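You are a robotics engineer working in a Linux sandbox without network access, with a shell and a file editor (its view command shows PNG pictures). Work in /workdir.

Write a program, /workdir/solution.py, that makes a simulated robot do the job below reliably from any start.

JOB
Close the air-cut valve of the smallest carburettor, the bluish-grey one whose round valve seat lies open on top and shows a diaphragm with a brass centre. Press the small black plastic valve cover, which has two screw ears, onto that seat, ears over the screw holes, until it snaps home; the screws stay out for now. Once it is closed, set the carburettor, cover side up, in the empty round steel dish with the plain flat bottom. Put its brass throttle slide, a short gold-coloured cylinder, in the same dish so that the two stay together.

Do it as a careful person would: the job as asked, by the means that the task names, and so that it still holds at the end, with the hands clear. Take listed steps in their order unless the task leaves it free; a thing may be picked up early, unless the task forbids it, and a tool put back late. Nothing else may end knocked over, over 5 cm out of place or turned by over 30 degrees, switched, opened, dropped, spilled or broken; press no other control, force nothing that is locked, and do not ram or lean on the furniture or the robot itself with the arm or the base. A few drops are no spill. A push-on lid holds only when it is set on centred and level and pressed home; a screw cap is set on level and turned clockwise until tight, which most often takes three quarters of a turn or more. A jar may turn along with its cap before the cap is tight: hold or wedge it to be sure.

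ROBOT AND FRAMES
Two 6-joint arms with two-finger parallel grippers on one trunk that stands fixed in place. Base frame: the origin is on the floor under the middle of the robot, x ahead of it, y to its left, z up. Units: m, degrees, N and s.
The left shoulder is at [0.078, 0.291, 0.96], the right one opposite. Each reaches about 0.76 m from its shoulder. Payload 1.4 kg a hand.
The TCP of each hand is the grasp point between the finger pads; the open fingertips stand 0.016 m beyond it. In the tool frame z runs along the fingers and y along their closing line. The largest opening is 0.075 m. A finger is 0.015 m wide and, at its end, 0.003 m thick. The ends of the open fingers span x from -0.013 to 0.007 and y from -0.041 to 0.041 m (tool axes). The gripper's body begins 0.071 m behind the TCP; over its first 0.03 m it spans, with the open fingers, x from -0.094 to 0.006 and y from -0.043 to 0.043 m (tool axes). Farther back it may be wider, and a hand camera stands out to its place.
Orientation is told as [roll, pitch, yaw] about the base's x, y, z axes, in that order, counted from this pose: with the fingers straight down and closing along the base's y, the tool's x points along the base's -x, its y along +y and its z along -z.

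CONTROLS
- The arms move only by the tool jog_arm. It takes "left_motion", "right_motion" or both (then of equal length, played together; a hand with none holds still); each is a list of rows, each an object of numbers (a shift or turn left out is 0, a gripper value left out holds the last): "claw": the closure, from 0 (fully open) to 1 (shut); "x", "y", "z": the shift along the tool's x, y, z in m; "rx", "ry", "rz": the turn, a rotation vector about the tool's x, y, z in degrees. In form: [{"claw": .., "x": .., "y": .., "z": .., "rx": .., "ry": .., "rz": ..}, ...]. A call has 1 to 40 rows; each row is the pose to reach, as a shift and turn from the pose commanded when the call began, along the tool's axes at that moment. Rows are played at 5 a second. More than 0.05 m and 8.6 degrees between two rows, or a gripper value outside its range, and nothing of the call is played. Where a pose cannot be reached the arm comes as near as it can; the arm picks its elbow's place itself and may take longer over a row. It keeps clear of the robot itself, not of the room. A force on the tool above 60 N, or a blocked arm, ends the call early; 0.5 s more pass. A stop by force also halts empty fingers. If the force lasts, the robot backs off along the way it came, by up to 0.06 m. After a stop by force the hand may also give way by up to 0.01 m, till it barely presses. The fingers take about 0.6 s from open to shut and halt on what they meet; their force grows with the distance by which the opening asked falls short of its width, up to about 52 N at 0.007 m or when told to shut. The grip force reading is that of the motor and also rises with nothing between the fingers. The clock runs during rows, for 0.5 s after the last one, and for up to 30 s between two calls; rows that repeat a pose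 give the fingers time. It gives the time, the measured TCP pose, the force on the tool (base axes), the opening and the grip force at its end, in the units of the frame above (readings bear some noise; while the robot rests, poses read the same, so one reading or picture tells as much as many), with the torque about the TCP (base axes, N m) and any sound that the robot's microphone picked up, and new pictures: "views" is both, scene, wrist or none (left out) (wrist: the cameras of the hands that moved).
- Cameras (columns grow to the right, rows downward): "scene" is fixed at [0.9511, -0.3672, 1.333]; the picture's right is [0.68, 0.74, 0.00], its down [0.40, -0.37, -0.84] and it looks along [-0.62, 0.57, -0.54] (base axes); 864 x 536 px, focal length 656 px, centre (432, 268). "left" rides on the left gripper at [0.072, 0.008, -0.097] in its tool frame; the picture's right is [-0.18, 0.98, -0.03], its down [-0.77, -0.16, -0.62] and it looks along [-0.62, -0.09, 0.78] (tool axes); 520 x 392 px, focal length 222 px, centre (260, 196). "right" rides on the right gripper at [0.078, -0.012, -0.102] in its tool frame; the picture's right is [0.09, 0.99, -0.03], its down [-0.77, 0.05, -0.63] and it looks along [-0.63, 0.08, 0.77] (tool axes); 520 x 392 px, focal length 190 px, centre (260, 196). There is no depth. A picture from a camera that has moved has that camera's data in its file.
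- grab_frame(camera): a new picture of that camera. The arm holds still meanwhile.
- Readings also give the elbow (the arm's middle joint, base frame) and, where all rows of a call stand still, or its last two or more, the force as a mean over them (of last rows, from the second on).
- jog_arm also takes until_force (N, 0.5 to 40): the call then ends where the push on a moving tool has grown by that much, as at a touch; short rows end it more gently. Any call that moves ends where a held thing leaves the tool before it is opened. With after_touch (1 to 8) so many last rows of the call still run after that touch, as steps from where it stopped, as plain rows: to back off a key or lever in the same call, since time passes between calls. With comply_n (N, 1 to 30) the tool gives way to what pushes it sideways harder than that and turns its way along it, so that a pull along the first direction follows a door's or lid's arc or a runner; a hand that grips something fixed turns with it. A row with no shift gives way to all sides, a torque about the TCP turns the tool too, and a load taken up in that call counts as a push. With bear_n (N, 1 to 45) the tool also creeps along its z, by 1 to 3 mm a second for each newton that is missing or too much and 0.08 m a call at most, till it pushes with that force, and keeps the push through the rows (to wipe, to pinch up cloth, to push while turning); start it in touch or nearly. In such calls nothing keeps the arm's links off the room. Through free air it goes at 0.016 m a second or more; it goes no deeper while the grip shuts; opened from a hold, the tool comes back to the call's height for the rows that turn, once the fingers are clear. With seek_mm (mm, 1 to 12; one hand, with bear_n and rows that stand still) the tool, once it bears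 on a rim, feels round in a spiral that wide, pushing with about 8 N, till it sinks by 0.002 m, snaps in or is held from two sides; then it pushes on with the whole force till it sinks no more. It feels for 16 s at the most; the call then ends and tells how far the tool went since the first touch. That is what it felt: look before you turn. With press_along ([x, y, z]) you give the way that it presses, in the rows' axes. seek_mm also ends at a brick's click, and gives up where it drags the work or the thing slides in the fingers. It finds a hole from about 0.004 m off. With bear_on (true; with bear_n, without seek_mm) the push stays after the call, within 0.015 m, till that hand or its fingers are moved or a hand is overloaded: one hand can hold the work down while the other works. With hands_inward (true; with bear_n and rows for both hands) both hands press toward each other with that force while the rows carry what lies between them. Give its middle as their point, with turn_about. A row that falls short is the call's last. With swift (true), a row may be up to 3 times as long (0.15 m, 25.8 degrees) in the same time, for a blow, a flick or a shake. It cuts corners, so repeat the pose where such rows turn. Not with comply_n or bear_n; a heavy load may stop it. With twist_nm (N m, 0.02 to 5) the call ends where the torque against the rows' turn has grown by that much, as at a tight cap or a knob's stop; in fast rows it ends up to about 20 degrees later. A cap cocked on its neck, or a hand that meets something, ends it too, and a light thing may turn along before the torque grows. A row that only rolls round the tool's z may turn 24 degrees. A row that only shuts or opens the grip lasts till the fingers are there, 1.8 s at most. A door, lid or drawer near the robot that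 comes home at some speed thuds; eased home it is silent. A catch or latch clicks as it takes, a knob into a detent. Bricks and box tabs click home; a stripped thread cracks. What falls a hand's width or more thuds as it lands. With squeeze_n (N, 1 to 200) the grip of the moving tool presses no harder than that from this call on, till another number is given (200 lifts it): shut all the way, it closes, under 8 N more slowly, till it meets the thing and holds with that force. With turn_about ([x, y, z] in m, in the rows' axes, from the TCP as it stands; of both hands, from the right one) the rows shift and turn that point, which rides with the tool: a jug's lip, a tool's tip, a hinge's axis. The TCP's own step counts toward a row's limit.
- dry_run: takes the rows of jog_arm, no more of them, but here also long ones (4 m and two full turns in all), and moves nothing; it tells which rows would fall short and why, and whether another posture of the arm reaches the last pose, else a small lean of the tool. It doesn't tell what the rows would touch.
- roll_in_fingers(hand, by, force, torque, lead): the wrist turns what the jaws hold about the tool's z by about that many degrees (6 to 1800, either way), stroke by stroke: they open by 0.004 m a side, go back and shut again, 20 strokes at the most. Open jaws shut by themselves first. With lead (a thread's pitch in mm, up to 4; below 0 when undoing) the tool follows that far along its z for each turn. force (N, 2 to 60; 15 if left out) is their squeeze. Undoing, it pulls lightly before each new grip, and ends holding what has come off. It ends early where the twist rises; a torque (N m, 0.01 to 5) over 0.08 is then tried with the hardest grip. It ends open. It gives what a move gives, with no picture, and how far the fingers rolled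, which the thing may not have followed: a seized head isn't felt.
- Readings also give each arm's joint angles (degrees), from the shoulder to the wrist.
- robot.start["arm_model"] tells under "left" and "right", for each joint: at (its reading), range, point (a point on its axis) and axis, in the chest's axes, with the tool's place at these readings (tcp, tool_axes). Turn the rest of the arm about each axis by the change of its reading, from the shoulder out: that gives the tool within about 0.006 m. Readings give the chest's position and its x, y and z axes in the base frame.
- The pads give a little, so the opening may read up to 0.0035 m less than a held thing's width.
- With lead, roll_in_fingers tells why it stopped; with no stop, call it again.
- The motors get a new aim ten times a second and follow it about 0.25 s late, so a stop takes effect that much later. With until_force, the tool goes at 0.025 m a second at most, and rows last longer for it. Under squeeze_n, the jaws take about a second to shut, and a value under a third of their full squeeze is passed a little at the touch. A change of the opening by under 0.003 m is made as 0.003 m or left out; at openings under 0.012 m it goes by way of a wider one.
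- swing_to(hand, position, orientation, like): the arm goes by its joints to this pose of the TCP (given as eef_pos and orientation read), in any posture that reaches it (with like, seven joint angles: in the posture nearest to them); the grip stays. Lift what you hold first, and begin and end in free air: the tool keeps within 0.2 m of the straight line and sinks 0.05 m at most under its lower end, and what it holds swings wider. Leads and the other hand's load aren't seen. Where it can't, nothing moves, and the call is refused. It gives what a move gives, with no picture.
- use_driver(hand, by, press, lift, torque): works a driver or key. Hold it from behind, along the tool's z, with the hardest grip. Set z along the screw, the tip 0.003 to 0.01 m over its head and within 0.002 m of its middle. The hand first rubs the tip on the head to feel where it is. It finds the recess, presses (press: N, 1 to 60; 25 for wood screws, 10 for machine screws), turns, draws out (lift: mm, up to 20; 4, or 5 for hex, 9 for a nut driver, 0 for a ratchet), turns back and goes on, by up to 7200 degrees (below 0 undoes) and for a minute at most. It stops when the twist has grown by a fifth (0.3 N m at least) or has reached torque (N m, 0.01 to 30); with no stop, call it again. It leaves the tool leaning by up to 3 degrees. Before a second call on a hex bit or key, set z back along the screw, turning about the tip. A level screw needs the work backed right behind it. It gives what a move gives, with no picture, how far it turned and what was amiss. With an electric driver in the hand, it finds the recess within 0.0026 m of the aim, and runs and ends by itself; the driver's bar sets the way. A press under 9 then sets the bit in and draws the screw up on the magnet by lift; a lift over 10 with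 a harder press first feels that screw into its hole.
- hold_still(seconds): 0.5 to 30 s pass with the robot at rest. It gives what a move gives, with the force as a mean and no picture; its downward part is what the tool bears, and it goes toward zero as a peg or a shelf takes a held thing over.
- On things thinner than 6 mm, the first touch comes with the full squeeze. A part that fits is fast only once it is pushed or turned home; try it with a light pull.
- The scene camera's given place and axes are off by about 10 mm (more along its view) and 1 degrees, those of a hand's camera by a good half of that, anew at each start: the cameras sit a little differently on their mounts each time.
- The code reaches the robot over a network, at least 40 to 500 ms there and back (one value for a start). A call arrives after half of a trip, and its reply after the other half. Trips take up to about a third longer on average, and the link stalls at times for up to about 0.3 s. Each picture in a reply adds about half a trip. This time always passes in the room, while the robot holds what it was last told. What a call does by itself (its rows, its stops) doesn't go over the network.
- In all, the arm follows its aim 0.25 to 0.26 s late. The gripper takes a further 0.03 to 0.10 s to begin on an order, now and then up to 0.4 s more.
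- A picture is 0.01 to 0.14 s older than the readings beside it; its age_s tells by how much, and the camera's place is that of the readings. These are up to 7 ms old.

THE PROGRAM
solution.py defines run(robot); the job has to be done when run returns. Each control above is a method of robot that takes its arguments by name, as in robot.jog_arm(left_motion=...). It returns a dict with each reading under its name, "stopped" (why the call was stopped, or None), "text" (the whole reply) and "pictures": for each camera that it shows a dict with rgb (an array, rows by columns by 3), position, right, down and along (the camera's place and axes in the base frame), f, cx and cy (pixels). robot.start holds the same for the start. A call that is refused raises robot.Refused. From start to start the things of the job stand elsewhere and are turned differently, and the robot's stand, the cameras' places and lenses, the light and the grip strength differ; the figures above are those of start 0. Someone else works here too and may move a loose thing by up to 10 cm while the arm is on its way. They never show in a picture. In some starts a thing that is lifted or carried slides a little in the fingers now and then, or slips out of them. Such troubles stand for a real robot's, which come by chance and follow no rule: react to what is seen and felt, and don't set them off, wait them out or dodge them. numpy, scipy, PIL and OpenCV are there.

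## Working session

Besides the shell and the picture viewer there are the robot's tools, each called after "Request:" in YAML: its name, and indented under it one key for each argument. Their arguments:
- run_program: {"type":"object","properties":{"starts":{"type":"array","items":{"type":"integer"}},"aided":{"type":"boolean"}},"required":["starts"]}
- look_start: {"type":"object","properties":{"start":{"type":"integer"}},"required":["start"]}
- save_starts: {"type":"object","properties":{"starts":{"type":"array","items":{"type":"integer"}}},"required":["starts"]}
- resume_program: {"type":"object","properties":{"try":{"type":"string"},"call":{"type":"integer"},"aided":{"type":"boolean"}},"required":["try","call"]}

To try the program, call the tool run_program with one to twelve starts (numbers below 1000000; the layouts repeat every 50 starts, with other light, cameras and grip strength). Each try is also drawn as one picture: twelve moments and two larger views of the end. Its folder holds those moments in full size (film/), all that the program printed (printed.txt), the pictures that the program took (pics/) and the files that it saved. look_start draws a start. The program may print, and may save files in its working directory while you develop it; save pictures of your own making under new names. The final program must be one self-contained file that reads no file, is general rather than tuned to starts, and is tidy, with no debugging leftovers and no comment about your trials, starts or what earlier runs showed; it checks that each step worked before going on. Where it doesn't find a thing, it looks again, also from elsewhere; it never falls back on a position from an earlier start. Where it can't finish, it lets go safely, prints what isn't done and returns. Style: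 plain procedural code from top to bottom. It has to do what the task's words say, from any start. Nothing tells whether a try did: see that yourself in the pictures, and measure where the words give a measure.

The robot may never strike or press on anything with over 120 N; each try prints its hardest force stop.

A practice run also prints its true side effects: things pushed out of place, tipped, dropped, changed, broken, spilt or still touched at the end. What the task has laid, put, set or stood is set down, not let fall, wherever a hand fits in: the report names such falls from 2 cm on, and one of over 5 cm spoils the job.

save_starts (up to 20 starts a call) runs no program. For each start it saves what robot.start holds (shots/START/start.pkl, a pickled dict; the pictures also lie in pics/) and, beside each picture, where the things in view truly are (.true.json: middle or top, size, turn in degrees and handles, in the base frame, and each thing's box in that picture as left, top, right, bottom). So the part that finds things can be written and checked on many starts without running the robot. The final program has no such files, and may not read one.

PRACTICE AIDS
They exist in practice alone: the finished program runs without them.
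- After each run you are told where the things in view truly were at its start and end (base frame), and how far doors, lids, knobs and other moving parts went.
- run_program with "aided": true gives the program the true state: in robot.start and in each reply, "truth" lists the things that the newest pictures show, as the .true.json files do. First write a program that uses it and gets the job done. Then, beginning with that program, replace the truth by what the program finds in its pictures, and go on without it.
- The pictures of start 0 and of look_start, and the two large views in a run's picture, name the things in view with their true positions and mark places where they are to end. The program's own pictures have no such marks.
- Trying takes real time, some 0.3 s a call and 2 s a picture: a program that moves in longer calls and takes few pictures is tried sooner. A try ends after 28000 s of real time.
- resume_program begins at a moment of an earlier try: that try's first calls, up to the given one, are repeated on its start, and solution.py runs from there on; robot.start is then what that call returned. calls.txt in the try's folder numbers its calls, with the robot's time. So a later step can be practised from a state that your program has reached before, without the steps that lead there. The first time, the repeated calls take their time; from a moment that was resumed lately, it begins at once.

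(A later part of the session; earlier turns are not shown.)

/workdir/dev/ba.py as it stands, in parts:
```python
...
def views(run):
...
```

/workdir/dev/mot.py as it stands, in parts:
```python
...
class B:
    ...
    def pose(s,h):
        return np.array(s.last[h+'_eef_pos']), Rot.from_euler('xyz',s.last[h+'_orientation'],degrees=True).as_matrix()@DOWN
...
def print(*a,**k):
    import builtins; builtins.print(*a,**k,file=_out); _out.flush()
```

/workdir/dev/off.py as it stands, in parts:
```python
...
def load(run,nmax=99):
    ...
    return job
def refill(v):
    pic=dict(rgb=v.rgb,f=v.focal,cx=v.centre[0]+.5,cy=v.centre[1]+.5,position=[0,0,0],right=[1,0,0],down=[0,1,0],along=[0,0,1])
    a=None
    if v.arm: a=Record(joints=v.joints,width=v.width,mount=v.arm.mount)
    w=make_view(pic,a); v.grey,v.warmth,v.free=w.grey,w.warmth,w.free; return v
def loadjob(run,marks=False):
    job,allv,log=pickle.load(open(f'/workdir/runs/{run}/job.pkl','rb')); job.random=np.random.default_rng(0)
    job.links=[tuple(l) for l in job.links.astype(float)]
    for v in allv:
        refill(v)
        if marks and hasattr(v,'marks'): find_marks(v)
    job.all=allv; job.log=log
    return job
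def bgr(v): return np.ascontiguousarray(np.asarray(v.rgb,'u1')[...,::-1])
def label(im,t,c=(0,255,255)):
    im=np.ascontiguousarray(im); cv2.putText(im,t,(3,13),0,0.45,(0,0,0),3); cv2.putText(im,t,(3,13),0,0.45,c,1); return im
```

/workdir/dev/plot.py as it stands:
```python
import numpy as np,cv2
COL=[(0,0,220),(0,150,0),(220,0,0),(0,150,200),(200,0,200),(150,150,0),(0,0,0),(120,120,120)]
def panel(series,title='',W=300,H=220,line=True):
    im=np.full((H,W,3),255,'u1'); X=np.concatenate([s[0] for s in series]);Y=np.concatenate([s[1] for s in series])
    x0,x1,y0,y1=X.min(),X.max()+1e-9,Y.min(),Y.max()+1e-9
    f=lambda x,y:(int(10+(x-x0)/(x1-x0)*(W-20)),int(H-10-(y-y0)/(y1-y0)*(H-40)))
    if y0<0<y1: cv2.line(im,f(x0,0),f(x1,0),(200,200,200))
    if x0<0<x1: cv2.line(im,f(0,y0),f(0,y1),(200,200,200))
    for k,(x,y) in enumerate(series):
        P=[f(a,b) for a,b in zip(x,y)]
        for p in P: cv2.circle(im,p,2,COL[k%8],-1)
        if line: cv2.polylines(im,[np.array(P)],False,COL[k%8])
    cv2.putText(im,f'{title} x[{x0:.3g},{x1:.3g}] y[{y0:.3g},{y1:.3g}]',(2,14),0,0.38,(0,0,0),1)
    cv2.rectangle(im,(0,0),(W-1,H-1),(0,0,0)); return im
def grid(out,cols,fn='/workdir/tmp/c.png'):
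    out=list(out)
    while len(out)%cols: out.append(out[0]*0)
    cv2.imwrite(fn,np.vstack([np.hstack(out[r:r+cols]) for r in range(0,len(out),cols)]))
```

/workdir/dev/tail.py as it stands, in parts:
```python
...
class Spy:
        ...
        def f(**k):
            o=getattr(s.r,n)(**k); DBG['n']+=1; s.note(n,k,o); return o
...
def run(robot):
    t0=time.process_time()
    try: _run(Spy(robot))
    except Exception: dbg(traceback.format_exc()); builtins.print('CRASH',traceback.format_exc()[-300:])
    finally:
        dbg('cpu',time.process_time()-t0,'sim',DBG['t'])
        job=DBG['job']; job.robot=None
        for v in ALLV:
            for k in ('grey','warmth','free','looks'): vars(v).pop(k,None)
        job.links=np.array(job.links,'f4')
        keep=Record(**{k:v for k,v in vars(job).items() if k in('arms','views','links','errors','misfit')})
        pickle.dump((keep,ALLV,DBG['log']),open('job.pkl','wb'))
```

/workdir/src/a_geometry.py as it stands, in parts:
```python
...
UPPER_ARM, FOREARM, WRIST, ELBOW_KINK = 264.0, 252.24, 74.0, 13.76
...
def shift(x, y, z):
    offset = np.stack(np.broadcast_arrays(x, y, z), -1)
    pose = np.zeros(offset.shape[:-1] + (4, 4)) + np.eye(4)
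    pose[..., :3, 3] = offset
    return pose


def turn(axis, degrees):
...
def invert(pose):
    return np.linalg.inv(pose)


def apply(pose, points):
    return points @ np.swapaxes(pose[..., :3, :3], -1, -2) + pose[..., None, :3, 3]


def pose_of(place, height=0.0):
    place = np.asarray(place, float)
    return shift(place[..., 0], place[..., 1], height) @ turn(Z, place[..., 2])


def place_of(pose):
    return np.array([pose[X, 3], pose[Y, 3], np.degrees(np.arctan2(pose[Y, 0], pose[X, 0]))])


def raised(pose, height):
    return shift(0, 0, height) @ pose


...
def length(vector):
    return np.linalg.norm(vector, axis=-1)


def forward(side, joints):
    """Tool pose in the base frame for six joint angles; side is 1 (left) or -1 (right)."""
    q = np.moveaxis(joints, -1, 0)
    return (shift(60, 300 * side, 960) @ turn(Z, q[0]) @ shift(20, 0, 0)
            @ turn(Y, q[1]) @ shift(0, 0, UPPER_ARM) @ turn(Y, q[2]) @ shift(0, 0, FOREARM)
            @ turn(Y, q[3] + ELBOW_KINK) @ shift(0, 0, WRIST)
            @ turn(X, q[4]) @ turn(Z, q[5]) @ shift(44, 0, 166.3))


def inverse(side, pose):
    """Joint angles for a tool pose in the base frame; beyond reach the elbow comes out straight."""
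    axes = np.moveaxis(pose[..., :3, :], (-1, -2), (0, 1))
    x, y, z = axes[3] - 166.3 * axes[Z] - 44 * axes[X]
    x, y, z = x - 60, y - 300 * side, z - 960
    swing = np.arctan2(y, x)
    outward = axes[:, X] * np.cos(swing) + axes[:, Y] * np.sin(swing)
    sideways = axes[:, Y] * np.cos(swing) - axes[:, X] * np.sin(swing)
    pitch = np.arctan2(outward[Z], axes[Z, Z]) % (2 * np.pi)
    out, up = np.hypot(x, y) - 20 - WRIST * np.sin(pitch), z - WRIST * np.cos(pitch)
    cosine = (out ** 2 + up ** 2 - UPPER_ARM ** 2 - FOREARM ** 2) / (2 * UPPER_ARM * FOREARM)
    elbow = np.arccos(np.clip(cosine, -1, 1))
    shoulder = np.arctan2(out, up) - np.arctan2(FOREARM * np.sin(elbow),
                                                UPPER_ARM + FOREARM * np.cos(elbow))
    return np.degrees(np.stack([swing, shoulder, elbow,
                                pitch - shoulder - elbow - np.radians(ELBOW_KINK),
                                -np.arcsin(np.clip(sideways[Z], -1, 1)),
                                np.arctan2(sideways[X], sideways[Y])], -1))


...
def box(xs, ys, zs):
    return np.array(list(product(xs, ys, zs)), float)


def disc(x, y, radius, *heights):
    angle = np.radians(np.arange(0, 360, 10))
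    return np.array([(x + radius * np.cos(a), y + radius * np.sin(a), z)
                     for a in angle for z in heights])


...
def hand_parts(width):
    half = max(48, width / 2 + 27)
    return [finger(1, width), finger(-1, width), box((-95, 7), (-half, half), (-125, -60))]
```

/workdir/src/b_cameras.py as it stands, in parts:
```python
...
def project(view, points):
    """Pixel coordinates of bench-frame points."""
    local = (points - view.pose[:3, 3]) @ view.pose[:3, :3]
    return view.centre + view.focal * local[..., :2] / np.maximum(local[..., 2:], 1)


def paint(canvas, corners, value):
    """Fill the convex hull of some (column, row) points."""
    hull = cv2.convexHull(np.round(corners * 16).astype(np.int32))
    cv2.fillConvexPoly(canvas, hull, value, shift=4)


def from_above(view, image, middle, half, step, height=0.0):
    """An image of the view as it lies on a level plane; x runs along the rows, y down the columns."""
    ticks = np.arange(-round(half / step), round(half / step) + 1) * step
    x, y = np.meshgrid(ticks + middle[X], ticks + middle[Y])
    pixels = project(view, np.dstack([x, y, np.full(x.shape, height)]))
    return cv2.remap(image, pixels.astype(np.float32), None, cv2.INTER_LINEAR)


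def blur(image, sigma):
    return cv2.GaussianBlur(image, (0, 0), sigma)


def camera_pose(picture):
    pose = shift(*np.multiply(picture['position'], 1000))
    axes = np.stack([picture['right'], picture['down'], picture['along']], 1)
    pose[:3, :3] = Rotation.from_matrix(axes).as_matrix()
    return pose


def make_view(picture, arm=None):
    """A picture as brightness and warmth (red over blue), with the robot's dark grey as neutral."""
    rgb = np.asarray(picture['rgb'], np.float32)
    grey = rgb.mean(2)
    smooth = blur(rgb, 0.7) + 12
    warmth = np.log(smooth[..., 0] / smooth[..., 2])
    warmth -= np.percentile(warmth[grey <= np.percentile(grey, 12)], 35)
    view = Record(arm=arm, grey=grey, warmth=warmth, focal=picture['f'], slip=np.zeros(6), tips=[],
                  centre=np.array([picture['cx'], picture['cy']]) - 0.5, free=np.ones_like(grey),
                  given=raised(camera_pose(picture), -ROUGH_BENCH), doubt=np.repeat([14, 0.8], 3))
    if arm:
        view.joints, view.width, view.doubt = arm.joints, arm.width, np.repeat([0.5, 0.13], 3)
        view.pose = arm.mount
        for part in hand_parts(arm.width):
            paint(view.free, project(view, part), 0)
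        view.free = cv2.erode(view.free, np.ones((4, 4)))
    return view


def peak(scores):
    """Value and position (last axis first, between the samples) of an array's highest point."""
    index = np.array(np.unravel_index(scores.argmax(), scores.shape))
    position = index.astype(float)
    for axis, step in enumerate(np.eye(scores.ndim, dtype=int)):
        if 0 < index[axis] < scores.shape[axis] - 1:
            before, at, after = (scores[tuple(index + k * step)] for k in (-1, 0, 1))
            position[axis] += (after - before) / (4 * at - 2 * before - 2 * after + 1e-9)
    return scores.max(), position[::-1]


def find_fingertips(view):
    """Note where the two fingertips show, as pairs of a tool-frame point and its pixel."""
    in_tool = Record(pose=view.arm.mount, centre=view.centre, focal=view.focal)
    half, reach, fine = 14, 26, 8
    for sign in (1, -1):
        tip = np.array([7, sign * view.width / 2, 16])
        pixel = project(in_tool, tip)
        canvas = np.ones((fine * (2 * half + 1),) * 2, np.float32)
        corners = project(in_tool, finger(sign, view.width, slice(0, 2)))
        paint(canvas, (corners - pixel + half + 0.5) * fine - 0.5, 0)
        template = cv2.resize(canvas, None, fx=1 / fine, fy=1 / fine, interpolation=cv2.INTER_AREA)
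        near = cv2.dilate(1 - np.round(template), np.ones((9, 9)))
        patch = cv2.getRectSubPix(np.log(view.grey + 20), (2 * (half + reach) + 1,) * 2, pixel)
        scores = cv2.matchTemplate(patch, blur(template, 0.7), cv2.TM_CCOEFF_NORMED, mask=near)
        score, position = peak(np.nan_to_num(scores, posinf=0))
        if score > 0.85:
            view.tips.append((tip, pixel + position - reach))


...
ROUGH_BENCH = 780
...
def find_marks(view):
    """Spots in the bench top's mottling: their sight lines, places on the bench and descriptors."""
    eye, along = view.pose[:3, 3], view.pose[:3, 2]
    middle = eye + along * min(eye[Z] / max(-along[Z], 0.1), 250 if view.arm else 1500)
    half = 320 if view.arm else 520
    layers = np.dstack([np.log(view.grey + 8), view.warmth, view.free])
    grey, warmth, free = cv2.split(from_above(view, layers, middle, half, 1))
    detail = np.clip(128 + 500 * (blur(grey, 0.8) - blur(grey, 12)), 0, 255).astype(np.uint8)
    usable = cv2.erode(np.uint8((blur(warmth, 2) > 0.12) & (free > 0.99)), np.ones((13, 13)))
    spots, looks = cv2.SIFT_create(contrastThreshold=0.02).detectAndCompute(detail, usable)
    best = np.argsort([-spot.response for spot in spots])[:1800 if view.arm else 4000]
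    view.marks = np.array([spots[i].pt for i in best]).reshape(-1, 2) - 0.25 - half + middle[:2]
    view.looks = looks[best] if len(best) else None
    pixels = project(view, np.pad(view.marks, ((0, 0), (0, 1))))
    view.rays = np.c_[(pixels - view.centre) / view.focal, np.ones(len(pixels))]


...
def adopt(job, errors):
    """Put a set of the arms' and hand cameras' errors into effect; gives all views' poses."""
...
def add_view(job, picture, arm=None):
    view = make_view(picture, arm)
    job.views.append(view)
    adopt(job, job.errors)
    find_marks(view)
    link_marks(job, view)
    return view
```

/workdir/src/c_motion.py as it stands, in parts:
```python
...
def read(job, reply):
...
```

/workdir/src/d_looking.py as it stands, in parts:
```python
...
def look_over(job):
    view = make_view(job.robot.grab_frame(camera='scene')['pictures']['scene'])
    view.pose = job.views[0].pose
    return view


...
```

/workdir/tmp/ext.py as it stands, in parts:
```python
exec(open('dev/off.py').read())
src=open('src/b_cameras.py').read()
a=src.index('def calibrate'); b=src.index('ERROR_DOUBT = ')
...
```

```bash
cd /workdir && cat >> dev/off.py <<'EOF'
NAMES=dict(carb='small carburettor',cover='black valve cover',dish='steel parts dish',slide='brass throttle slide')
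def tplace(v,k):
    t=v.truth.get(NAMES[k]); 
    return None if t is None else np.array([t['centre'][0]*1000,t['centre'][1]*1000,t['yaw']])
EOF
cat > tmp/l1.py <<'EOF'
exec(open('/workdir/dev/off.py').read())
k=sys.argv[1]; half,step,h=dict(carb=(66,.75,46),cover=(33,.375,4),dish=(110,1.25,42),slide=(33,.375,8))[k]
out=[]
for s in map(int,sys.argv[2:]):
    job=loadjob(f'018_start{s}')
    vs=[v for v in job.all if getattr(v,'tag','')==NAMES[k]][:2]+[job.all[-1]]
    for v in vs[-3:]:
        c=tplace(v,k)
        out.append(label(from_above(v,bgr(v),c,half,step,h),f'{s}'))
        w=from_above(v,v.warmth,c,half,step,h); out.append(cv2.cvtColor(np.uint8(np.clip(60+w*250,0,255)),8))
        g=from_above(v,v.grey,c,half,step,h)
        key=np.log(g+25)+2*np.clip(w,0,.4); out.append(cv2.cvtColor(np.uint8(np.clip((key-3.6)*100,0,255)),8))
grid(out,9)
EOF
python tmp/l1.py carb 1 2 3 5 7 8
```

```text
(no output)
```

View /workdir/tmp/c.png

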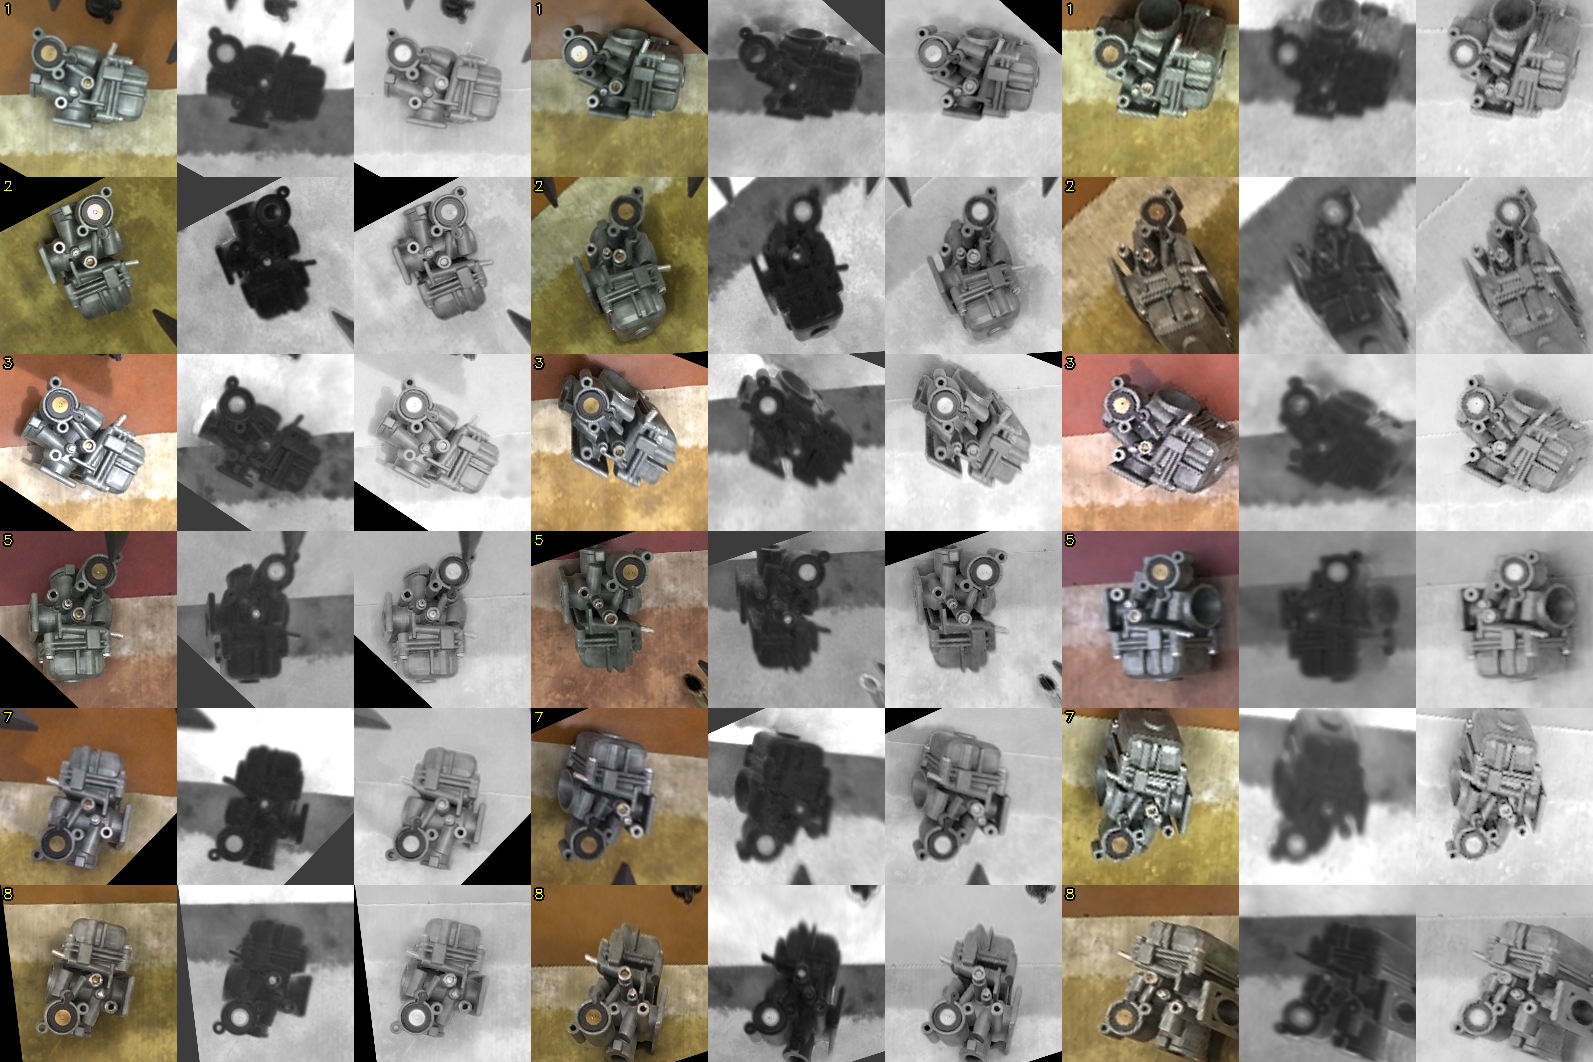

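```bash
cd /workdir && cat > tmp/l2.py <<'EOF'
exec(open('/workdir/dev/off.py').read())
k='slide'; half,step,h=36,.6,8.5
out=[]
for s in (1,2,3,4,5,6,7,8,9,10,11,13):
    job=loadjob(f'018_start{s}')
    vs=[v for v in job.all if getattr(v,'tag','')==NAMES[k]][:2]+[job.all[-1]]
    for v in vs[-3:]:
        c=tplace(v,k); u=Record(**{**vars(v),'pose':invert(pose_of(c))@v.pose})
        out.append(label(from_above(u,bgr(v),(0,0),half,step,h),f'{s}'))
    v=job.all[-1]; out.append(from_above(v,bgr(v),tplace(v,'dish'),120,2,42))
grid(out,12)
EOF
python tmp/l2.py
```

```text
(no output)
```

View /workdir/tmp/c.png

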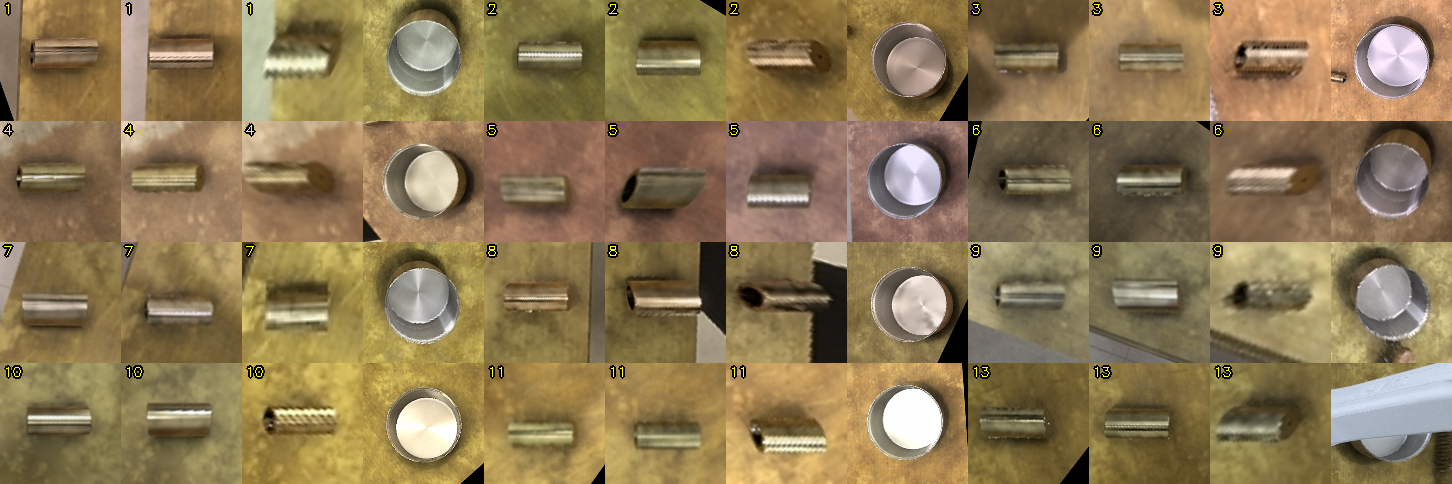

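```bash
cd /workdir && cat > tmp/l3.py <<'EOF'
exec(open('/workdir/dev/off.py').read())
out=[]
mid=np.array([450,0]); half=600; step=4
t=np.arange(-half,half+1,step); P=np.dstack([*np.meshgrid(t+mid[0],t+mid[1]),np.zeros((len(t),)*2)])
for r in ['018_start%d'%s for s in (2,5,6,8,9)]+['015_start12']:
    job=loadjob(r); S=0;W=0
    for v in job.views[:21]:
        lg=np.log(v.grey+25); g=blur(lg,.7); busy=np.hypot(*np.gradient(g))
        d=v.pose[:3,3]-P; w=from_above(v,v.free,mid,half,step)*v.focal**2*d[...,2]/length(d)**3
        S=S+w[...,None]*from_above(v,blur(np.dstack([lg+2*np.clip(v.warmth,0,.4),np.clip(v.warmth,0,.4),np.minimum(busy,.1)]),1),mid,half,step); W=W+w
    M=S/(W[...,None]+1e-6)
    for im in ((M[...,0]-3.6)*100,M[...,1]*600,M[...,2]*4000):
        im=cv2.cvtColor(np.uint8(np.clip(im,0,255)),8)[:,50:290].copy()
        for y in (300,-300): cv2.circle(im,((60-450+half)//step-50,(y+half)//step),760//step,(0,0,255))
        out.append(label(im,r))
grid(out,6)
EOF
python tmp/l3.py
```

```text
(no output)
```

View /workdir/tmp/c.png

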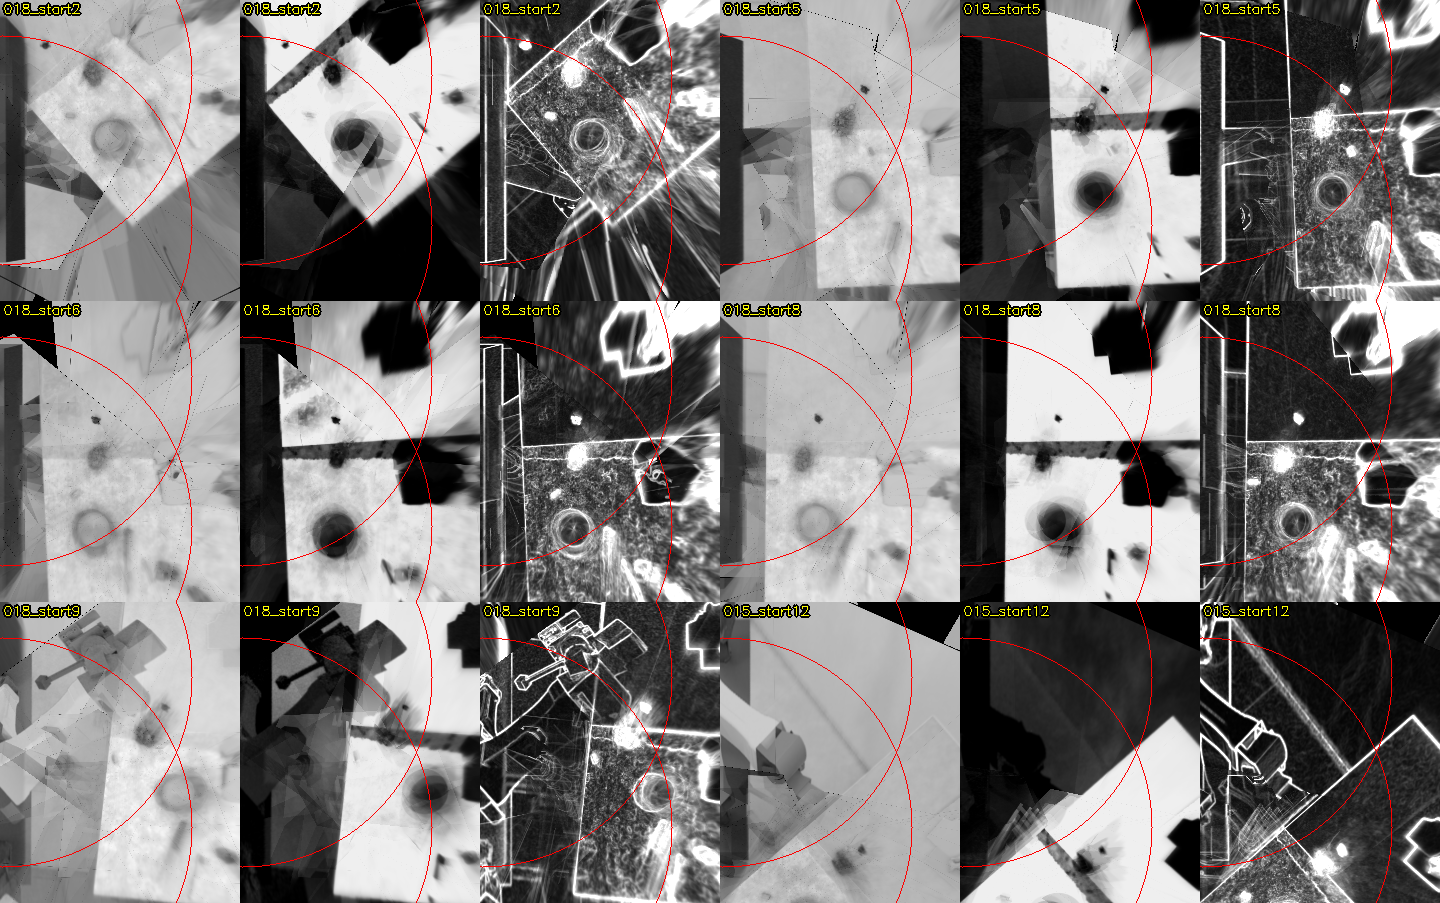

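```bash
cd /workdir && python - <<'EOF'
import re
def sub(fn,a,b):
    s=open(fn).read(); assert s.count(a)==1,(fn,a,s.count(a)); open(fn,'w').write(s.replace(a,b))
A='src/a_geometry.py'; B='src/b_cameras.py'; D='src/d_looking.py'
s=open(A).read(); i=s.index('def forward'); j=s.index('def inverse')
open(A,'w').write(s[:i]+'''def link_poses(side, joints):
    """Shoulder, elbow, wrist and tool in the base frame; side is 1 (left) or -1 (right)."""
    q = np.moveaxis(joints, -1, 0)
    shoulder = shift(60, 300 * side, 960) @ turn(Z, q[0]) @ shift(20, 0, 0)
    elbow = shoulder @ turn(Y, q[1]) @ shift(0, 0, UPPER_ARM)
    wrist = elbow @ turn(Y, q[2]) @ shift(0, 0, FOREARM)
    tool = (wrist @ turn(Y, q[3] + ELBOW_KINK) @ shift(0, 0, WRIST)
            @ turn(X, q[4]) @ turn(Z, q[5]) @ shift(44, 0, 166.3))
    return shoulder, elbow, wrist, tool


def forward(side, joints):
    return link_poses(side, joints)[-1]


'''+s[j:])
s=open(B).read(); i=s.index('def from_above'); j=s.index('def blur')
s=s[:i]+'''def level_grid(middle, half, step, height=0.0):
    """Points on a level plane; x runs along the rows and y down the columns."""
    counts = np.round(np.divide(half, (step, step)))
    x, y = np.meshgrid(*(np.arange(-n, n + 1) * step + at for n, at in zip(counts, middle)))
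    return np.dstack([x, y, np.full(x.shape, height)])


def sample(view, image, grid):
    return cv2.remap(image, project(view, grid).astype(np.float32), None, cv2.INTER_LINEAR)


'''+s[j:]
i=s.index('def make_view'); j=s.index('def peak')
s=s[:i]+'''def make_view(picture, arm=None):
    """A picture's channels: warmth is red over blue, tone is low only for what is dark and cold."""
    rgb = np.asarray(picture['rgb'], np.float32)
    grey = np.log(rgb.mean(2) + 20)
    smooth = blur(rgb, 0.7) + 12
    warmth = np.log(smooth[..., 0] / smooth[..., 2])
    warmth = np.clip(warmth - np.percentile(warmth[grey <= np.percentile(grey, 12)], 35), -0.05, 0.4)
    view = Record(arm=arm, grey=grey, warmth=warmth, tone=grey + 2 * warmth - 5, free=np.ones_like(grey),
                  edges=np.minimum(5 * np.hypot(*np.gradient(blur(grey, 0.7))), 0.5),
                  focal=picture['f'], centre=np.array([picture['cx'], picture['cy']]) - 0.5,
                  given=raised(camera_pose(picture), -ROUGH_BENCH), doubt=np.repeat([14, 0.8], 3),
                  slip=np.zeros(6), tips=[])
    if arm:
        view.joints, view.width, view.doubt = arm.joints, arm.width, np.repeat([0.5, 0.13], 3)
        view.pose = arm.mount
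        blank_out(view, hand_parts(arm.width))
    return view


def blank_out(view, parts):
    for part in parts:
        paint(view.free, project(view, part), 0)
    view.free = cv2.erode(view.free, np.ones((3, 3)))


'''+s[j:]
open(B,'w').write(s)
sub(B,"np.log(view.grey + 20), (2 * (half","view.grey, (2 * (half")
sub(B,"np.dstack([np.log(view.grey + 8), view.warmth","np.dstack([view.grey, view.warmth")
sub(B,"from_above(view, layers, middle, half, 1)","sample(view, layers, level_grid(middle, half, 1))")
sub(B,"128 + 500 *","128 + 560 *")
sub(B,"np.round(corners * 16)","np.round(np.clip(corners, -9000, 9000) * 16)")
sub(B,'''(-125, -60))]
''','''(-125, -60))]


def arm_parts(arm):
    """Generous hulls round an arm's links and hand."""
    *joints, tool = raised(np.array(link_poses(arm.side, arm.joints)), -ROUGH_BENCH)
    shoulder, elbow, wrist = apply(np.array(joints), box((-55, 55), (-50, 50), (-45, 45)))
    hand = apply(tool, np.vstack([box((-110, 110), (-70, 70), (-60, -150)), box([0], (-50, 50), [30])]))
    return [np.vstack(ends) for ends in ((shoulder, elbow), (elbow, wrist), (wrist, hand))]
''')
sub(B,'''    adopt(job, job.errors)
    find_marks(view)''','''    adopt(job, job.errors)
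    blank_out(view, [part for other in job.arms if not arm for part in arm_parts(other)])
    find_marks(view)''')
sub(D,'''    view.pose = job.views[0].pose
''','''    view.pose = job.views[0].pose
    blank_out(view, [part for arm in job.arms for part in arm_parts(arm)])
''')
s=open('dev/off.py').read(); i=s.index('def refill'); j=s.index('def bgr')
open('dev/off.py','w').write(s[:i]+'''def from_above(v,im,c,half,step,h=0.): return sample(v,im,level_grid(c,half,step,h))
def refill(v):
    pic=dict(rgb=v.rgb,f=v.focal,cx=v.centre[0]+.5,cy=v.centre[1]+.5,position=[0,0,0],right=[1,0,0],down=[0,1,0],along=[0,0,1])
    a=None
    if v.arm: a=Record(joints=v.joints,width=v.width,mount=v.arm.mount)
    w=make_view(pic,a)
    for k in ('grey','warmth','free','tone','edges'): setattr(v,k,getattr(w,k))
    if not v.arm: blank_out(v,[p for s in (1,-1) for p in arm_parts(Record(side=s,joints=np.array([40.*s,0,72,84,0,0])))])
    return v
def loadjob(run,marks=False):
    job,allv,log=pickle.load(open(f'/workdir/runs/{run}/job.pkl','rb')); job.random=np.random.default_rng(0)
    job.links=[tuple(l) for l in job.links.astype(float)]
    for v in allv:
        refill(v)
        if marks and hasattr(v,'marks'): find_marks(v)
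    job.all=allv; job.log=log
    return job
'''+s[j:])
sub('dev/tail.py',"('grey','warmth','free','looks')","('grey','warmth','free','looks','tone','edges')")
open('dev/ed.py','w').write('''import glob
def sub(a,b):
    hits=[f for f in glob.glob('/workdir/src/*.py') if a in open(f).read()]
    assert len(hits)==1 and open(hits[0]).read().count(a)==1,(a,hits)
    s=open(hits[0]).read(); open(hits[0],'w').write(s.replace(a,b))
def fun(name,text):
    """replace a whole top-level function"""
    import re
    hits=[f for f in glob.glob('/workdir/src/*.py') if 'def '+name+'(' in open(f).read()]
    assert len(hits)==1,(name,hits)
    s=open(hits[0]).read(); i=s.index('def '+name+'(') ; m=re.search(r'\\n\\n\\n',s[i:]); j=i+m.end() if m else len(s)
    open(hits[0],'w').write(s[:i]+(text.strip('\\n')+'\\n\\n\\n' if text else '')+s[j:])
''')
EOF
cat > src/d_finding.py <<'EOF'
# ---------------------------------------------------------------- the things, and finding them

SEAT = np.array([16.4, -34.4])
EARS = np.array([(13.4, -10.3), (-13.4, 10.3)])
LOBE = np.array([0, 17.5])
COVER_HOME = shift(*SEAT, 46)


def pattern(channel, margin, *patches):
    """What a thing looks like in a channel: (corners, shade) patches, on shade 1 within a margin."""
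    return Record(channel=channel, margin=margin, patches=patches)


COVER_PARTS = [disc(0, 0, 13.5, 0, 4.5), disc(0, 0, 8, 0, 9), disc(*LOBE, 5, 0, 5),
               *(disc(*ear, 5, 0, 4) for ear in EARS)]
CARB_PARTS = [np.vstack([box((-21, 21), [24], (1, 42)), box((-18, 18), [46], (4, 39))]),
              box((-25, 25), (9, 27), (0, 44)), box((-34.5, -30), (-24, 8), (2, 40)),
              apply(turn(Y, 90), disc(-20.5, -8, 16.5, -22, 33)),
              apply(turn(X, 90), disc(0, 20.5, 13, 15, 49)), box((25, 35), (10, 14), (40, 44)),
              disc(*SEAT, 13.3, 33, 47), disc(*SEAT + EARS[0], 4.4, 38, 47)]
SLIDE_PART = apply(turn(Y, 90), disc(-8.5, 0, 8.5, -18.5, 18.5))
FITTINGS = [(disc(-18.2, -19.2, 7, 45), 0.25), (disc(-8.6, -11.4, 5, 46), 0.3),
            (disc(-1.2, -2.4, 7, 48.5), 0.3), (disc(-18.2, -19.2, 4.8, 45), 0.7),
            (disc(-18.2, -19.2, 2.2, 45), 0), (disc(-8.6, -11.4, 2.8, 46), 0.75),
            (disc(-1.2, -2.4, 4.5, 48.5), 0.8)]
OPEN_SEAT = [*((disc(*SEAT + ear, 4.4, 46.7), 0.55) for ear in EARS),
             *((disc(*SEAT + ear, 2, 46.7), 0) for ear in EARS), (disc(*SEAT, 13.3, 46.7), 0.55),
             (disc(*SEAT, 11.3, 46.7), 0.2), (disc(*SEAT, 6, 46.7), 1)]
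CLOSED_SEAT = [(apply(COVER_HOME, part), 0) for part in COVER_PARTS]
CARB_OUTLINE = pattern('tone', 12, *((part, 0) for part in CARB_PARTS))
CARB_OPEN = [CARB_OUTLINE, pattern('tone', 0, *FITTINGS, *OPEN_SEAT)]
CARB_CLOSED = [CARB_OUTLINE, pattern('tone', 0, *FITTINGS, *CLOSED_SEAT)]
COVER_LOOKS = [pattern('tone', 4, *((part, 0) for part in COVER_PARTS),
                       *((disc(*ear, 1.8, 2), 0.5) for ear in EARS))]
DISH_LOOKS = [pattern('warmth', 14, (disc(0, 0, 73, 42), 0))]
SLIDE_LOOKS = [pattern('edges', 9, (SLIDE_PART, 2))]
CHART_STEP = 4
CHART = level_grid((500, 0), (440, 1100), CHART_STEP)


def make_things():
    return [Record(name=name, looks=looks, parts=parts, size=size, level=level, symmetry=symmetry,
                   grain=grain, least=least, place=None)
            for name, looks, parts, size, level, symmetry, grain, least in (
                ('carburettor', CARB_OPEN, CARB_PARTS, 62, 46, 360, 0.5, 0.5),
                ('valve cover', COVER_LOOKS, COVER_PARTS, 23, 3, 360, 0.3, 0.5),
                ('dish', DISH_LOOKS, [disc(0, 0, 75, 0, 42)], 75, 42, 0, 1.0, 0.5),
                ('throttle slide', SLIDE_LOOKS, [SLIDE_PART], 21, 8.5, 180, 0.5, 0.5))]


def sharpness(view, grid):
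    """Pixels per square mm with which a view shows level points; zero where it doesn't."""
    sight = view.pose[:3, 3] - grid
    return sample(view, view.free, grid) * view.focal ** 2 * sight[..., Z] / length(sight) ** 3


def chart(views, channel, level):
    """A channel averaged over some views, as a map of the bench."""
    grid = CHART + [0, 0, level]
    weights = [sharpness(view, grid) for view in views]
    maps = [sample(view, blur(getattr(view, channel), 1), grid) for view in views]
    return np.sum(np.multiply(weights, maps), 0) / (np.sum(weights, 0) + 1e-3)


def sketch(view, look, pose, grid, step):
    """A pattern as a view would show it on a level grid, and where it counts."""
    eye, level = view.pose[:3, 3], grid[0, 0, Z]
    shades, counts = np.full(grid.shape[:2], 100, np.uint8), np.zeros(grid.shape[:2], np.uint8)
    for corners, shade in look.patches:
        sight = apply(pose, corners) - eye
        spots = eye + sight * (level - eye[Z]) / np.minimum(sight[:, Z:], -1) - grid[0, 0]
        paint(shades, spots[:, :2] / step, 100 * shade)
        paint(counts, spots[:, :2] / step, 1)
    counts = cv2.distanceTransform(1 - counts, cv2.DIST_L2, 3) <= look.margin / step
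    haze = 0.7 * length(eye - pose[:3, 3]) / view.focal / step
    return blur(np.float32(shades), max(haze, 0.7)), np.float32(counts)


def likeness(image, free, shades, counts):
    """Correlation of a sketch with the free part of an image, for every shift of the sketch."""
    def total(layer, kernel):
        return cv2.matchTemplate(layer * free, kernel, cv2.TM_CCORR)

    shades = (shades - np.average(shades, weights=counts + 1e-9)) * counts
    area = total(free, counts) + 1
    mean = total(image, counts) / area
    spread = np.abs(total(image ** 2, counts) - area * mean ** 2) + counts.sum() * 0.04 ** 2
    return ((total(image, shades) - mean * total(free, shades))
            / np.sqrt(spread * np.sum(shades ** 2) + 1))


def match(views, thing, guess, reach, turns, step, height=0.0):
    """The score and place at which a thing best fits some views, near a guess."""
    inner = level_grid(guess, 1.3 * thing.size + 8, step, thing.level + height)
    border = round(reach / step)
    outer = level_grid(guess, (len(inner) // 2 + border) * step, step, thing.level + height)
    scores = []
    for view, look in product(views, thing.looks):
        pixels = step * view.focal / length(view.pose[:3, 3] - outer.mean((0, 1)))
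        image = sample(view, blur(getattr(view, look.channel), 0.5 * pixels), outer)
        free = np.floor(sample(view, view.free, outer))
        scores.append([likeness(image, free, *sketch(view, look, pose, inner, step))
                       for pose in pose_of(guess, height) @ turn(Z, turns)])
    score, (x, y, index) = peak(np.mean(scores, 0))
    return score, np.add(guess, [(x - border) * step, (y - border) * step,
                                 np.interp(index, range(len(turns)), turns)])


def refine(views, thing, guess, height=0.0):
    _, place = match(views, thing, guess, 7, np.arange(-16, 17, 4), 2 * thing.grain, height)
    return match(views, thing, place, 2, np.arange(-4, 5, 2), thing.grain, height)


def best_views(views, thing, place):
    grid = level_grid(place, thing.size, thing.size / 3, thing.level)
    return sorted(views, key=lambda view: -np.percentile(sharpness(view, grid), 15))[:3]


def search(job, views, thing):
    """Try a thing at the most promising spots of the bench; gives the best score and place."""
    promise = (chart(views, 'edges', thing.level) if thing.symmetry
               else (0.4 - chart(views, 'warmth', thing.level)) * job.bench)
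    scale = 0.45 * thing.size / CHART_STEP
    promise = (blur(promise, scale) - blur(promise, 2 * scale)) * job.bench
    turns, finds = np.arange(0, thing.symmetry or 1, 10), []
    for _ in range(6):
        spot = CHART.reshape(-1, 3)[promise.argmax()]
        promise[length(CHART - spot) < 1.5 * thing.size] = 0
        chosen = best_views(views, thing, spot)
        _, place = match(chosen, thing, spot, 0.5 * thing.size, turns, 4 * thing.grain)
        finds.append(refine(chosen, thing, place))
    job.finds = finds
    return max(finds, key=lambda find: find[0])


def map_bench(job, views):
    """Note where the bench lies within reach."""
    near = np.minimum(length(CHART - (60, 300, 0)), length(CHART - (60, -300, 0))) < 800
    warm = cv2.morphologyEx(np.uint8(chart(views, 'warmth', 0) > 0.25), cv2.MORPH_OPEN, np.ones((13, 13)))
    bench = np.zeros(warm.shape, np.uint8)
    paint(bench, np.argwhere(warm)[:, ::-1], 1)
    job.bench = bench * near


EOF
mv src/d_looking.py src/e_looking.py
cat > tmp/f1.py <<'EOF'
exec(open('/workdir/dev/off.py').read())
out=[]
for r in sys.argv[1:]:
    job=loadjob(r); V=job.views[:21]; V=[v for v in V if not hasattr(v,'tag')]; map_bench(job,V); line=r[4:]; t0=time.time()
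    im=cv2.cvtColor(np.uint8(np.clip(chart(V,'warmth',0)*600,0,255)),8); im[...,0]=job.bench*255; out.append(cv2.resize(im,None,fx=.6,fy=.6))
    for k,th in zip(('carb','cover','dish','slide'),make_things()):
        s,p=search(job,V,th); t=tplace(job.views[20],k)
        if t is None: t=np.zeros(3)
        if k=='cover': t=place_of(pose_of(t)@shift(0,-3.5,0))
        e=p-t; e[2]=(e[2]+th.symmetry/2)%(th.symmetry or 1)-th.symmetry/2
        sc=[f[0] for f in job.finds]; oth=max([f[0] for f in job.finds if length(f[1][:2]-p[:2])>15]+[0])
        line+=f' | {k} #{np.argmax(sc)} {s:.2f}/{oth:.2f} {e[0]:.0f},{e[1]:.0f},{e[2]:.1f}'
    print(line,'%.0fs'%(time.time()-t0),flush=True)
grid(out,8)
EOF
python tmp/f1.py $(cd runs; ls -d 018* 015*)
```

```text
Traceback (most recent call last):
  File "<stdin>", line 68, in <module>
  File "<stdin>", line 3, in sub
AssertionError: ('src/b_cameras.py', '(-125, -60))]\n', 0)
Traceback (most recent call last):
  File "/workdir/tmp/f1.py", line 7, in <module>
    s,p=search(job,V,th); t=tplace(job.views[20],k)
        ~~~~~~^^^^^^^^^^
  File "/workdir/src/d_finding.py", line 121, in search
    promise = (chart(views, 'edges', thing.level) if thing.symmetry
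               ~~~~~^^^^^^^^^^^^^^^^^^^^^^^^^^^^^
  File "/workdir/src/d_finding.py", line 61, in chart
    maps = [sample(view, blur(getattr(view, channel), 1), grid) for view in views]
                              ~~~~~~~^^^^^^^^^^^^^^^
AttributeError: 'types.SimpleNamespace' object has no attribute 'edges'
```

```bash
cd /workdir && cat > dev/ed.py <<'EOF'
import glob,re
def sub(a,b):
    hits=[f for f in glob.glob('/workdir/src/*.py') if a in open(f).read()]
    assert len(hits)==1 and open(hits[0]).read().count(a)==1,(a,hits)
    s=open(hits[0]).read(); open(hits[0],'w').write(s.replace(a,b))
def fun(name,text):
    """replace a whole top-level function"""
    hits=[f for f in glob.glob('/workdir/src/*.py') if '\ndef '+name+'(' in open(f).read()]
    assert len(hits)==1,(name,hits)
    s=open(hits[0]).read(); i=s.index('\ndef '+name+'(')+1; m=re.search(r'\n\n\n',s[i:]); j=i+m.end() if m else len(s)
    open(hits[0],'w').write(s[:i]+(text.strip('\n')+'\n\n\n' if text else '')+s[j:])
EOF
python - <<'EOF'
exec(open('dev/ed.py').read())
sub('''(-125, -60))]
''','''(-125, -60))]


def arm_parts(arm):
    """Generous hulls round an arm's links and hand."""
    *joints, tool = raised(np.array(link_poses(arm.side, arm.joints)), -ROUGH_BENCH)
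    shoulder, elbow, wrist = apply(np.array(joints), box((-55, 55), (-50, 50), (-45, 45)))
    hand = apply(tool, np.vstack([box((-110, 110), (-70, 70), (-60, -150)), box([0], (-50, 50), [30])]))
    return [np.vstack(ends) for ends in ((shoulder, elbow), (elbow, wrist), (wrist, hand))]
''')
sub('''    adopt(job, job.errors)
    find_marks(view)''','''    adopt(job, job.errors)
    blank_out(view, [part for other in job.arms if not arm for part in arm_parts(other)])
    find_marks(view)''')
sub('''    view.pose = job.views[0].pose
''','''    view.pose = job.views[0].pose
    blank_out(view, [part for arm in job.arms for part in arm_parts(arm)])
''')
s=open('dev/off.py').read(); i=s.index('def refill'); j=s.index('def bgr')
open('dev/off.py','w').write(s[:i]+'''def from_above(v,im,c,half,step,h=0.): return sample(v,im,level_grid(c,half,step,h))
def refill(v):
    pic=dict(rgb=v.rgb,f=v.focal,cx=v.centre[0]+.5,cy=v.centre[1]+.5,position=[0,0,0],right=[1,0,0],down=[0,1,0],along=[0,0,1])
    a=None
    if v.arm: a=Record(joints=v.joints,width=v.width,mount=v.arm.mount)
    w=make_view(pic,a)
    for k in ('grey','warmth','free','tone','edges'): setattr(v,k,getattr(w,k))
    if not v.arm: blank_out(v,[p for s in (1,-1) for p in arm_parts(Record(side=s,joints=np.array([40.*s,0,72,84,0,0])))])
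    return v
def loadjob(run,marks=False):
    job,allv,log=pickle.load(open(f'/workdir/runs/{run}/job.pkl','rb')); job.random=np.random.default_rng(0)
    job.links=[tuple(l) for l in job.links.astype(float)]
    for v in allv:
        refill(v)
        if marks and hasattr(v,'marks'): find_marks(v)
    job.all=allv; job.log=log
    return job
'''+s[j:])
s=open('dev/tail.py').read(); open('dev/tail.py','w').write(s.replace("('grey','warmth','free','looks')","('grey','warmth','free','looks','tone','edges')"))
EOF
python tmp/f1.py $(cd runs; ls -d 018* 015*)
```

```text
start0 | carb #0 0.70/0.36 1,-1,-0.2 | cover #0 0.77/0.37 1,-2,-3.1 | dish #0 0.61/0.38 3,-1,0.9 | slide #0 0.69/0.67 92,-138,77.2 16s
start12 | carb #0 0.65/0.38 3,1,0.7 | cover #0 0.62/0.52 5,0,-1.0 | dish #0 0.91/0.43 5,-1,1.0 | slide #1 0.66/0.53 6,-2,2.3 16s
start14 | carb #0 0.76/0.55 -5,-4,-0.6 | cover #0 0.89/0.46 -5,-4,-0.4 | dish #0 0.89/0.45 -5,-4,0.3 | slide #2 0.73/0.57 331,-485,-64.7 15s
start1 | carb #0 0.57/0.29 1,-5,-1.1 | cover #3 0.45/0.37 -186,324,141.5 | dish #0 0.89/0.40 0,-5,0.7 | slide #4 0.58/0.52 529,-529,1.6 15s
start10 | carb #0 0.75/0.26 1,2,0.1 | cover #0 0.85/0.48 1,1,0.4 | dish #0 0.86/0.42 2,2,0.0 | slide #1 0.66/0.65 1,3,-1.1 16s
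start11 | carb #0 0.45/0.37 -5,-3,0.9 | cover #3 0.46/0.45 259,136,-117.9 | dish #0 0.86/0.41 -4,-2,0.3 | slide #3 0.68/0.68 -7,-3,0.6 16s
start13 | carb #0 0.75/0.45 7,2,-0.1 | cover #0 0.88/0.43 8,1,0.4 | dish #0 0.93/0.43 6,2,0.1 | slide #1 0.65/0.60 6,2,2.5 16s
start2 | carb #0 0.77/0.30 2,-2,0.4 | cover #0 0.85/0.48 2,-2,0.3 | dish #0 0.88/0.34 2,-2,0.9 | slide #1 0.72/0.67 3,-1,0.6 16s
start3 | carb #0 0.61/0.51 1,2,-0.4 | cover #1 0.47/0.44 -114,321,-173.4 | dish #0 0.89/0.35 -0,2,0.8 | slide #5 0.79/0.67 208,-666,-63.0 16s
start4 | carb #0 0.76/0.30 -7,-2,-0.9 | cover #0 0.91/0.41 -7,-2,0.7 | dish #0 0.82/0.40 -5,-1,0.7 | slide #2 0.57/0.57 252,-139,57.5 16s
start5 | carb #0 0.49/0.23 -8,-1,0.6 | cover #0 0.69/0.55 -6,-1,-0.1 | dish #0 0.89/0.42 -7,-2,0.1 | slide #1 0.54/0.46 -9,1,1.6 16s
start6 | carb #0 0.65/0.36 0,-2,0.2 | cover #0 0.85/0.52 1,-4,0.7 | dish #0 0.89/0.44 1,-2,0.9 | slide #1 0.74/0.62 191,-628,-12.7 16s
start7 | carb #0 0.61/0.25 -1,5,1.2 | cover #0 0.84/0.51 -1,5,-0.5 | dish #0 0.91/0.38 -2,5,0.9 | slide #1 0.65/0.52 -2,5,1.7 16s
start8 | carb #0 0.71/0.61 4,3,0.9 | cover #0 0.87/0.47 4,3,0.0 | dish #0 0.87/0.46 2,4,0.1 | slide #1 0.72/0.62 328,-582,-42.4 16s
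start9 | carb #0 0.50/0.26 3,-4,-140.5 | cover #0 0.52/0.34 -201,210,14.8 | dish #0 0.88/0.50 3,0,0.2 | slide #1 0.56/0.54 39,-575,21.2 16s
```

```bash
cd /workdir && cat > tmp/l4.py <<'EOF'
exec(open('/workdir/dev/off.py').read())
out=[]; T=dict(zip(('carb','cover','dish','slide'),make_things()))
for a in sys.argv[1:]:
    k,s=a.split(':'); th=T[k]; job=loadjob(f'018_start{s}'); V=job.views[:21]; c=tplace(V[-1],k)
    for v in best_views(V,th,c):
        g=level_grid(c,1.5*th.size,1.5*th.size/60,th.level)
        out.append(label(sample(v,bgr(v),g),a+(v.arm.name[0] if v.arm else 'S')))
        im=cv2.cvtColor(np.uint8(np.clip(140+sample(v,v.tone,g)*100,0,255)),8); im[sample(v,v.free,g)<1,0]=255; out.append(im)
grid(out,12)
EOF
python tmp/l4.py cover:1 cover:3 cover:9 cover:11 cover:5 carb:9 carb:11 carb:5
```

```text
(no output)
```

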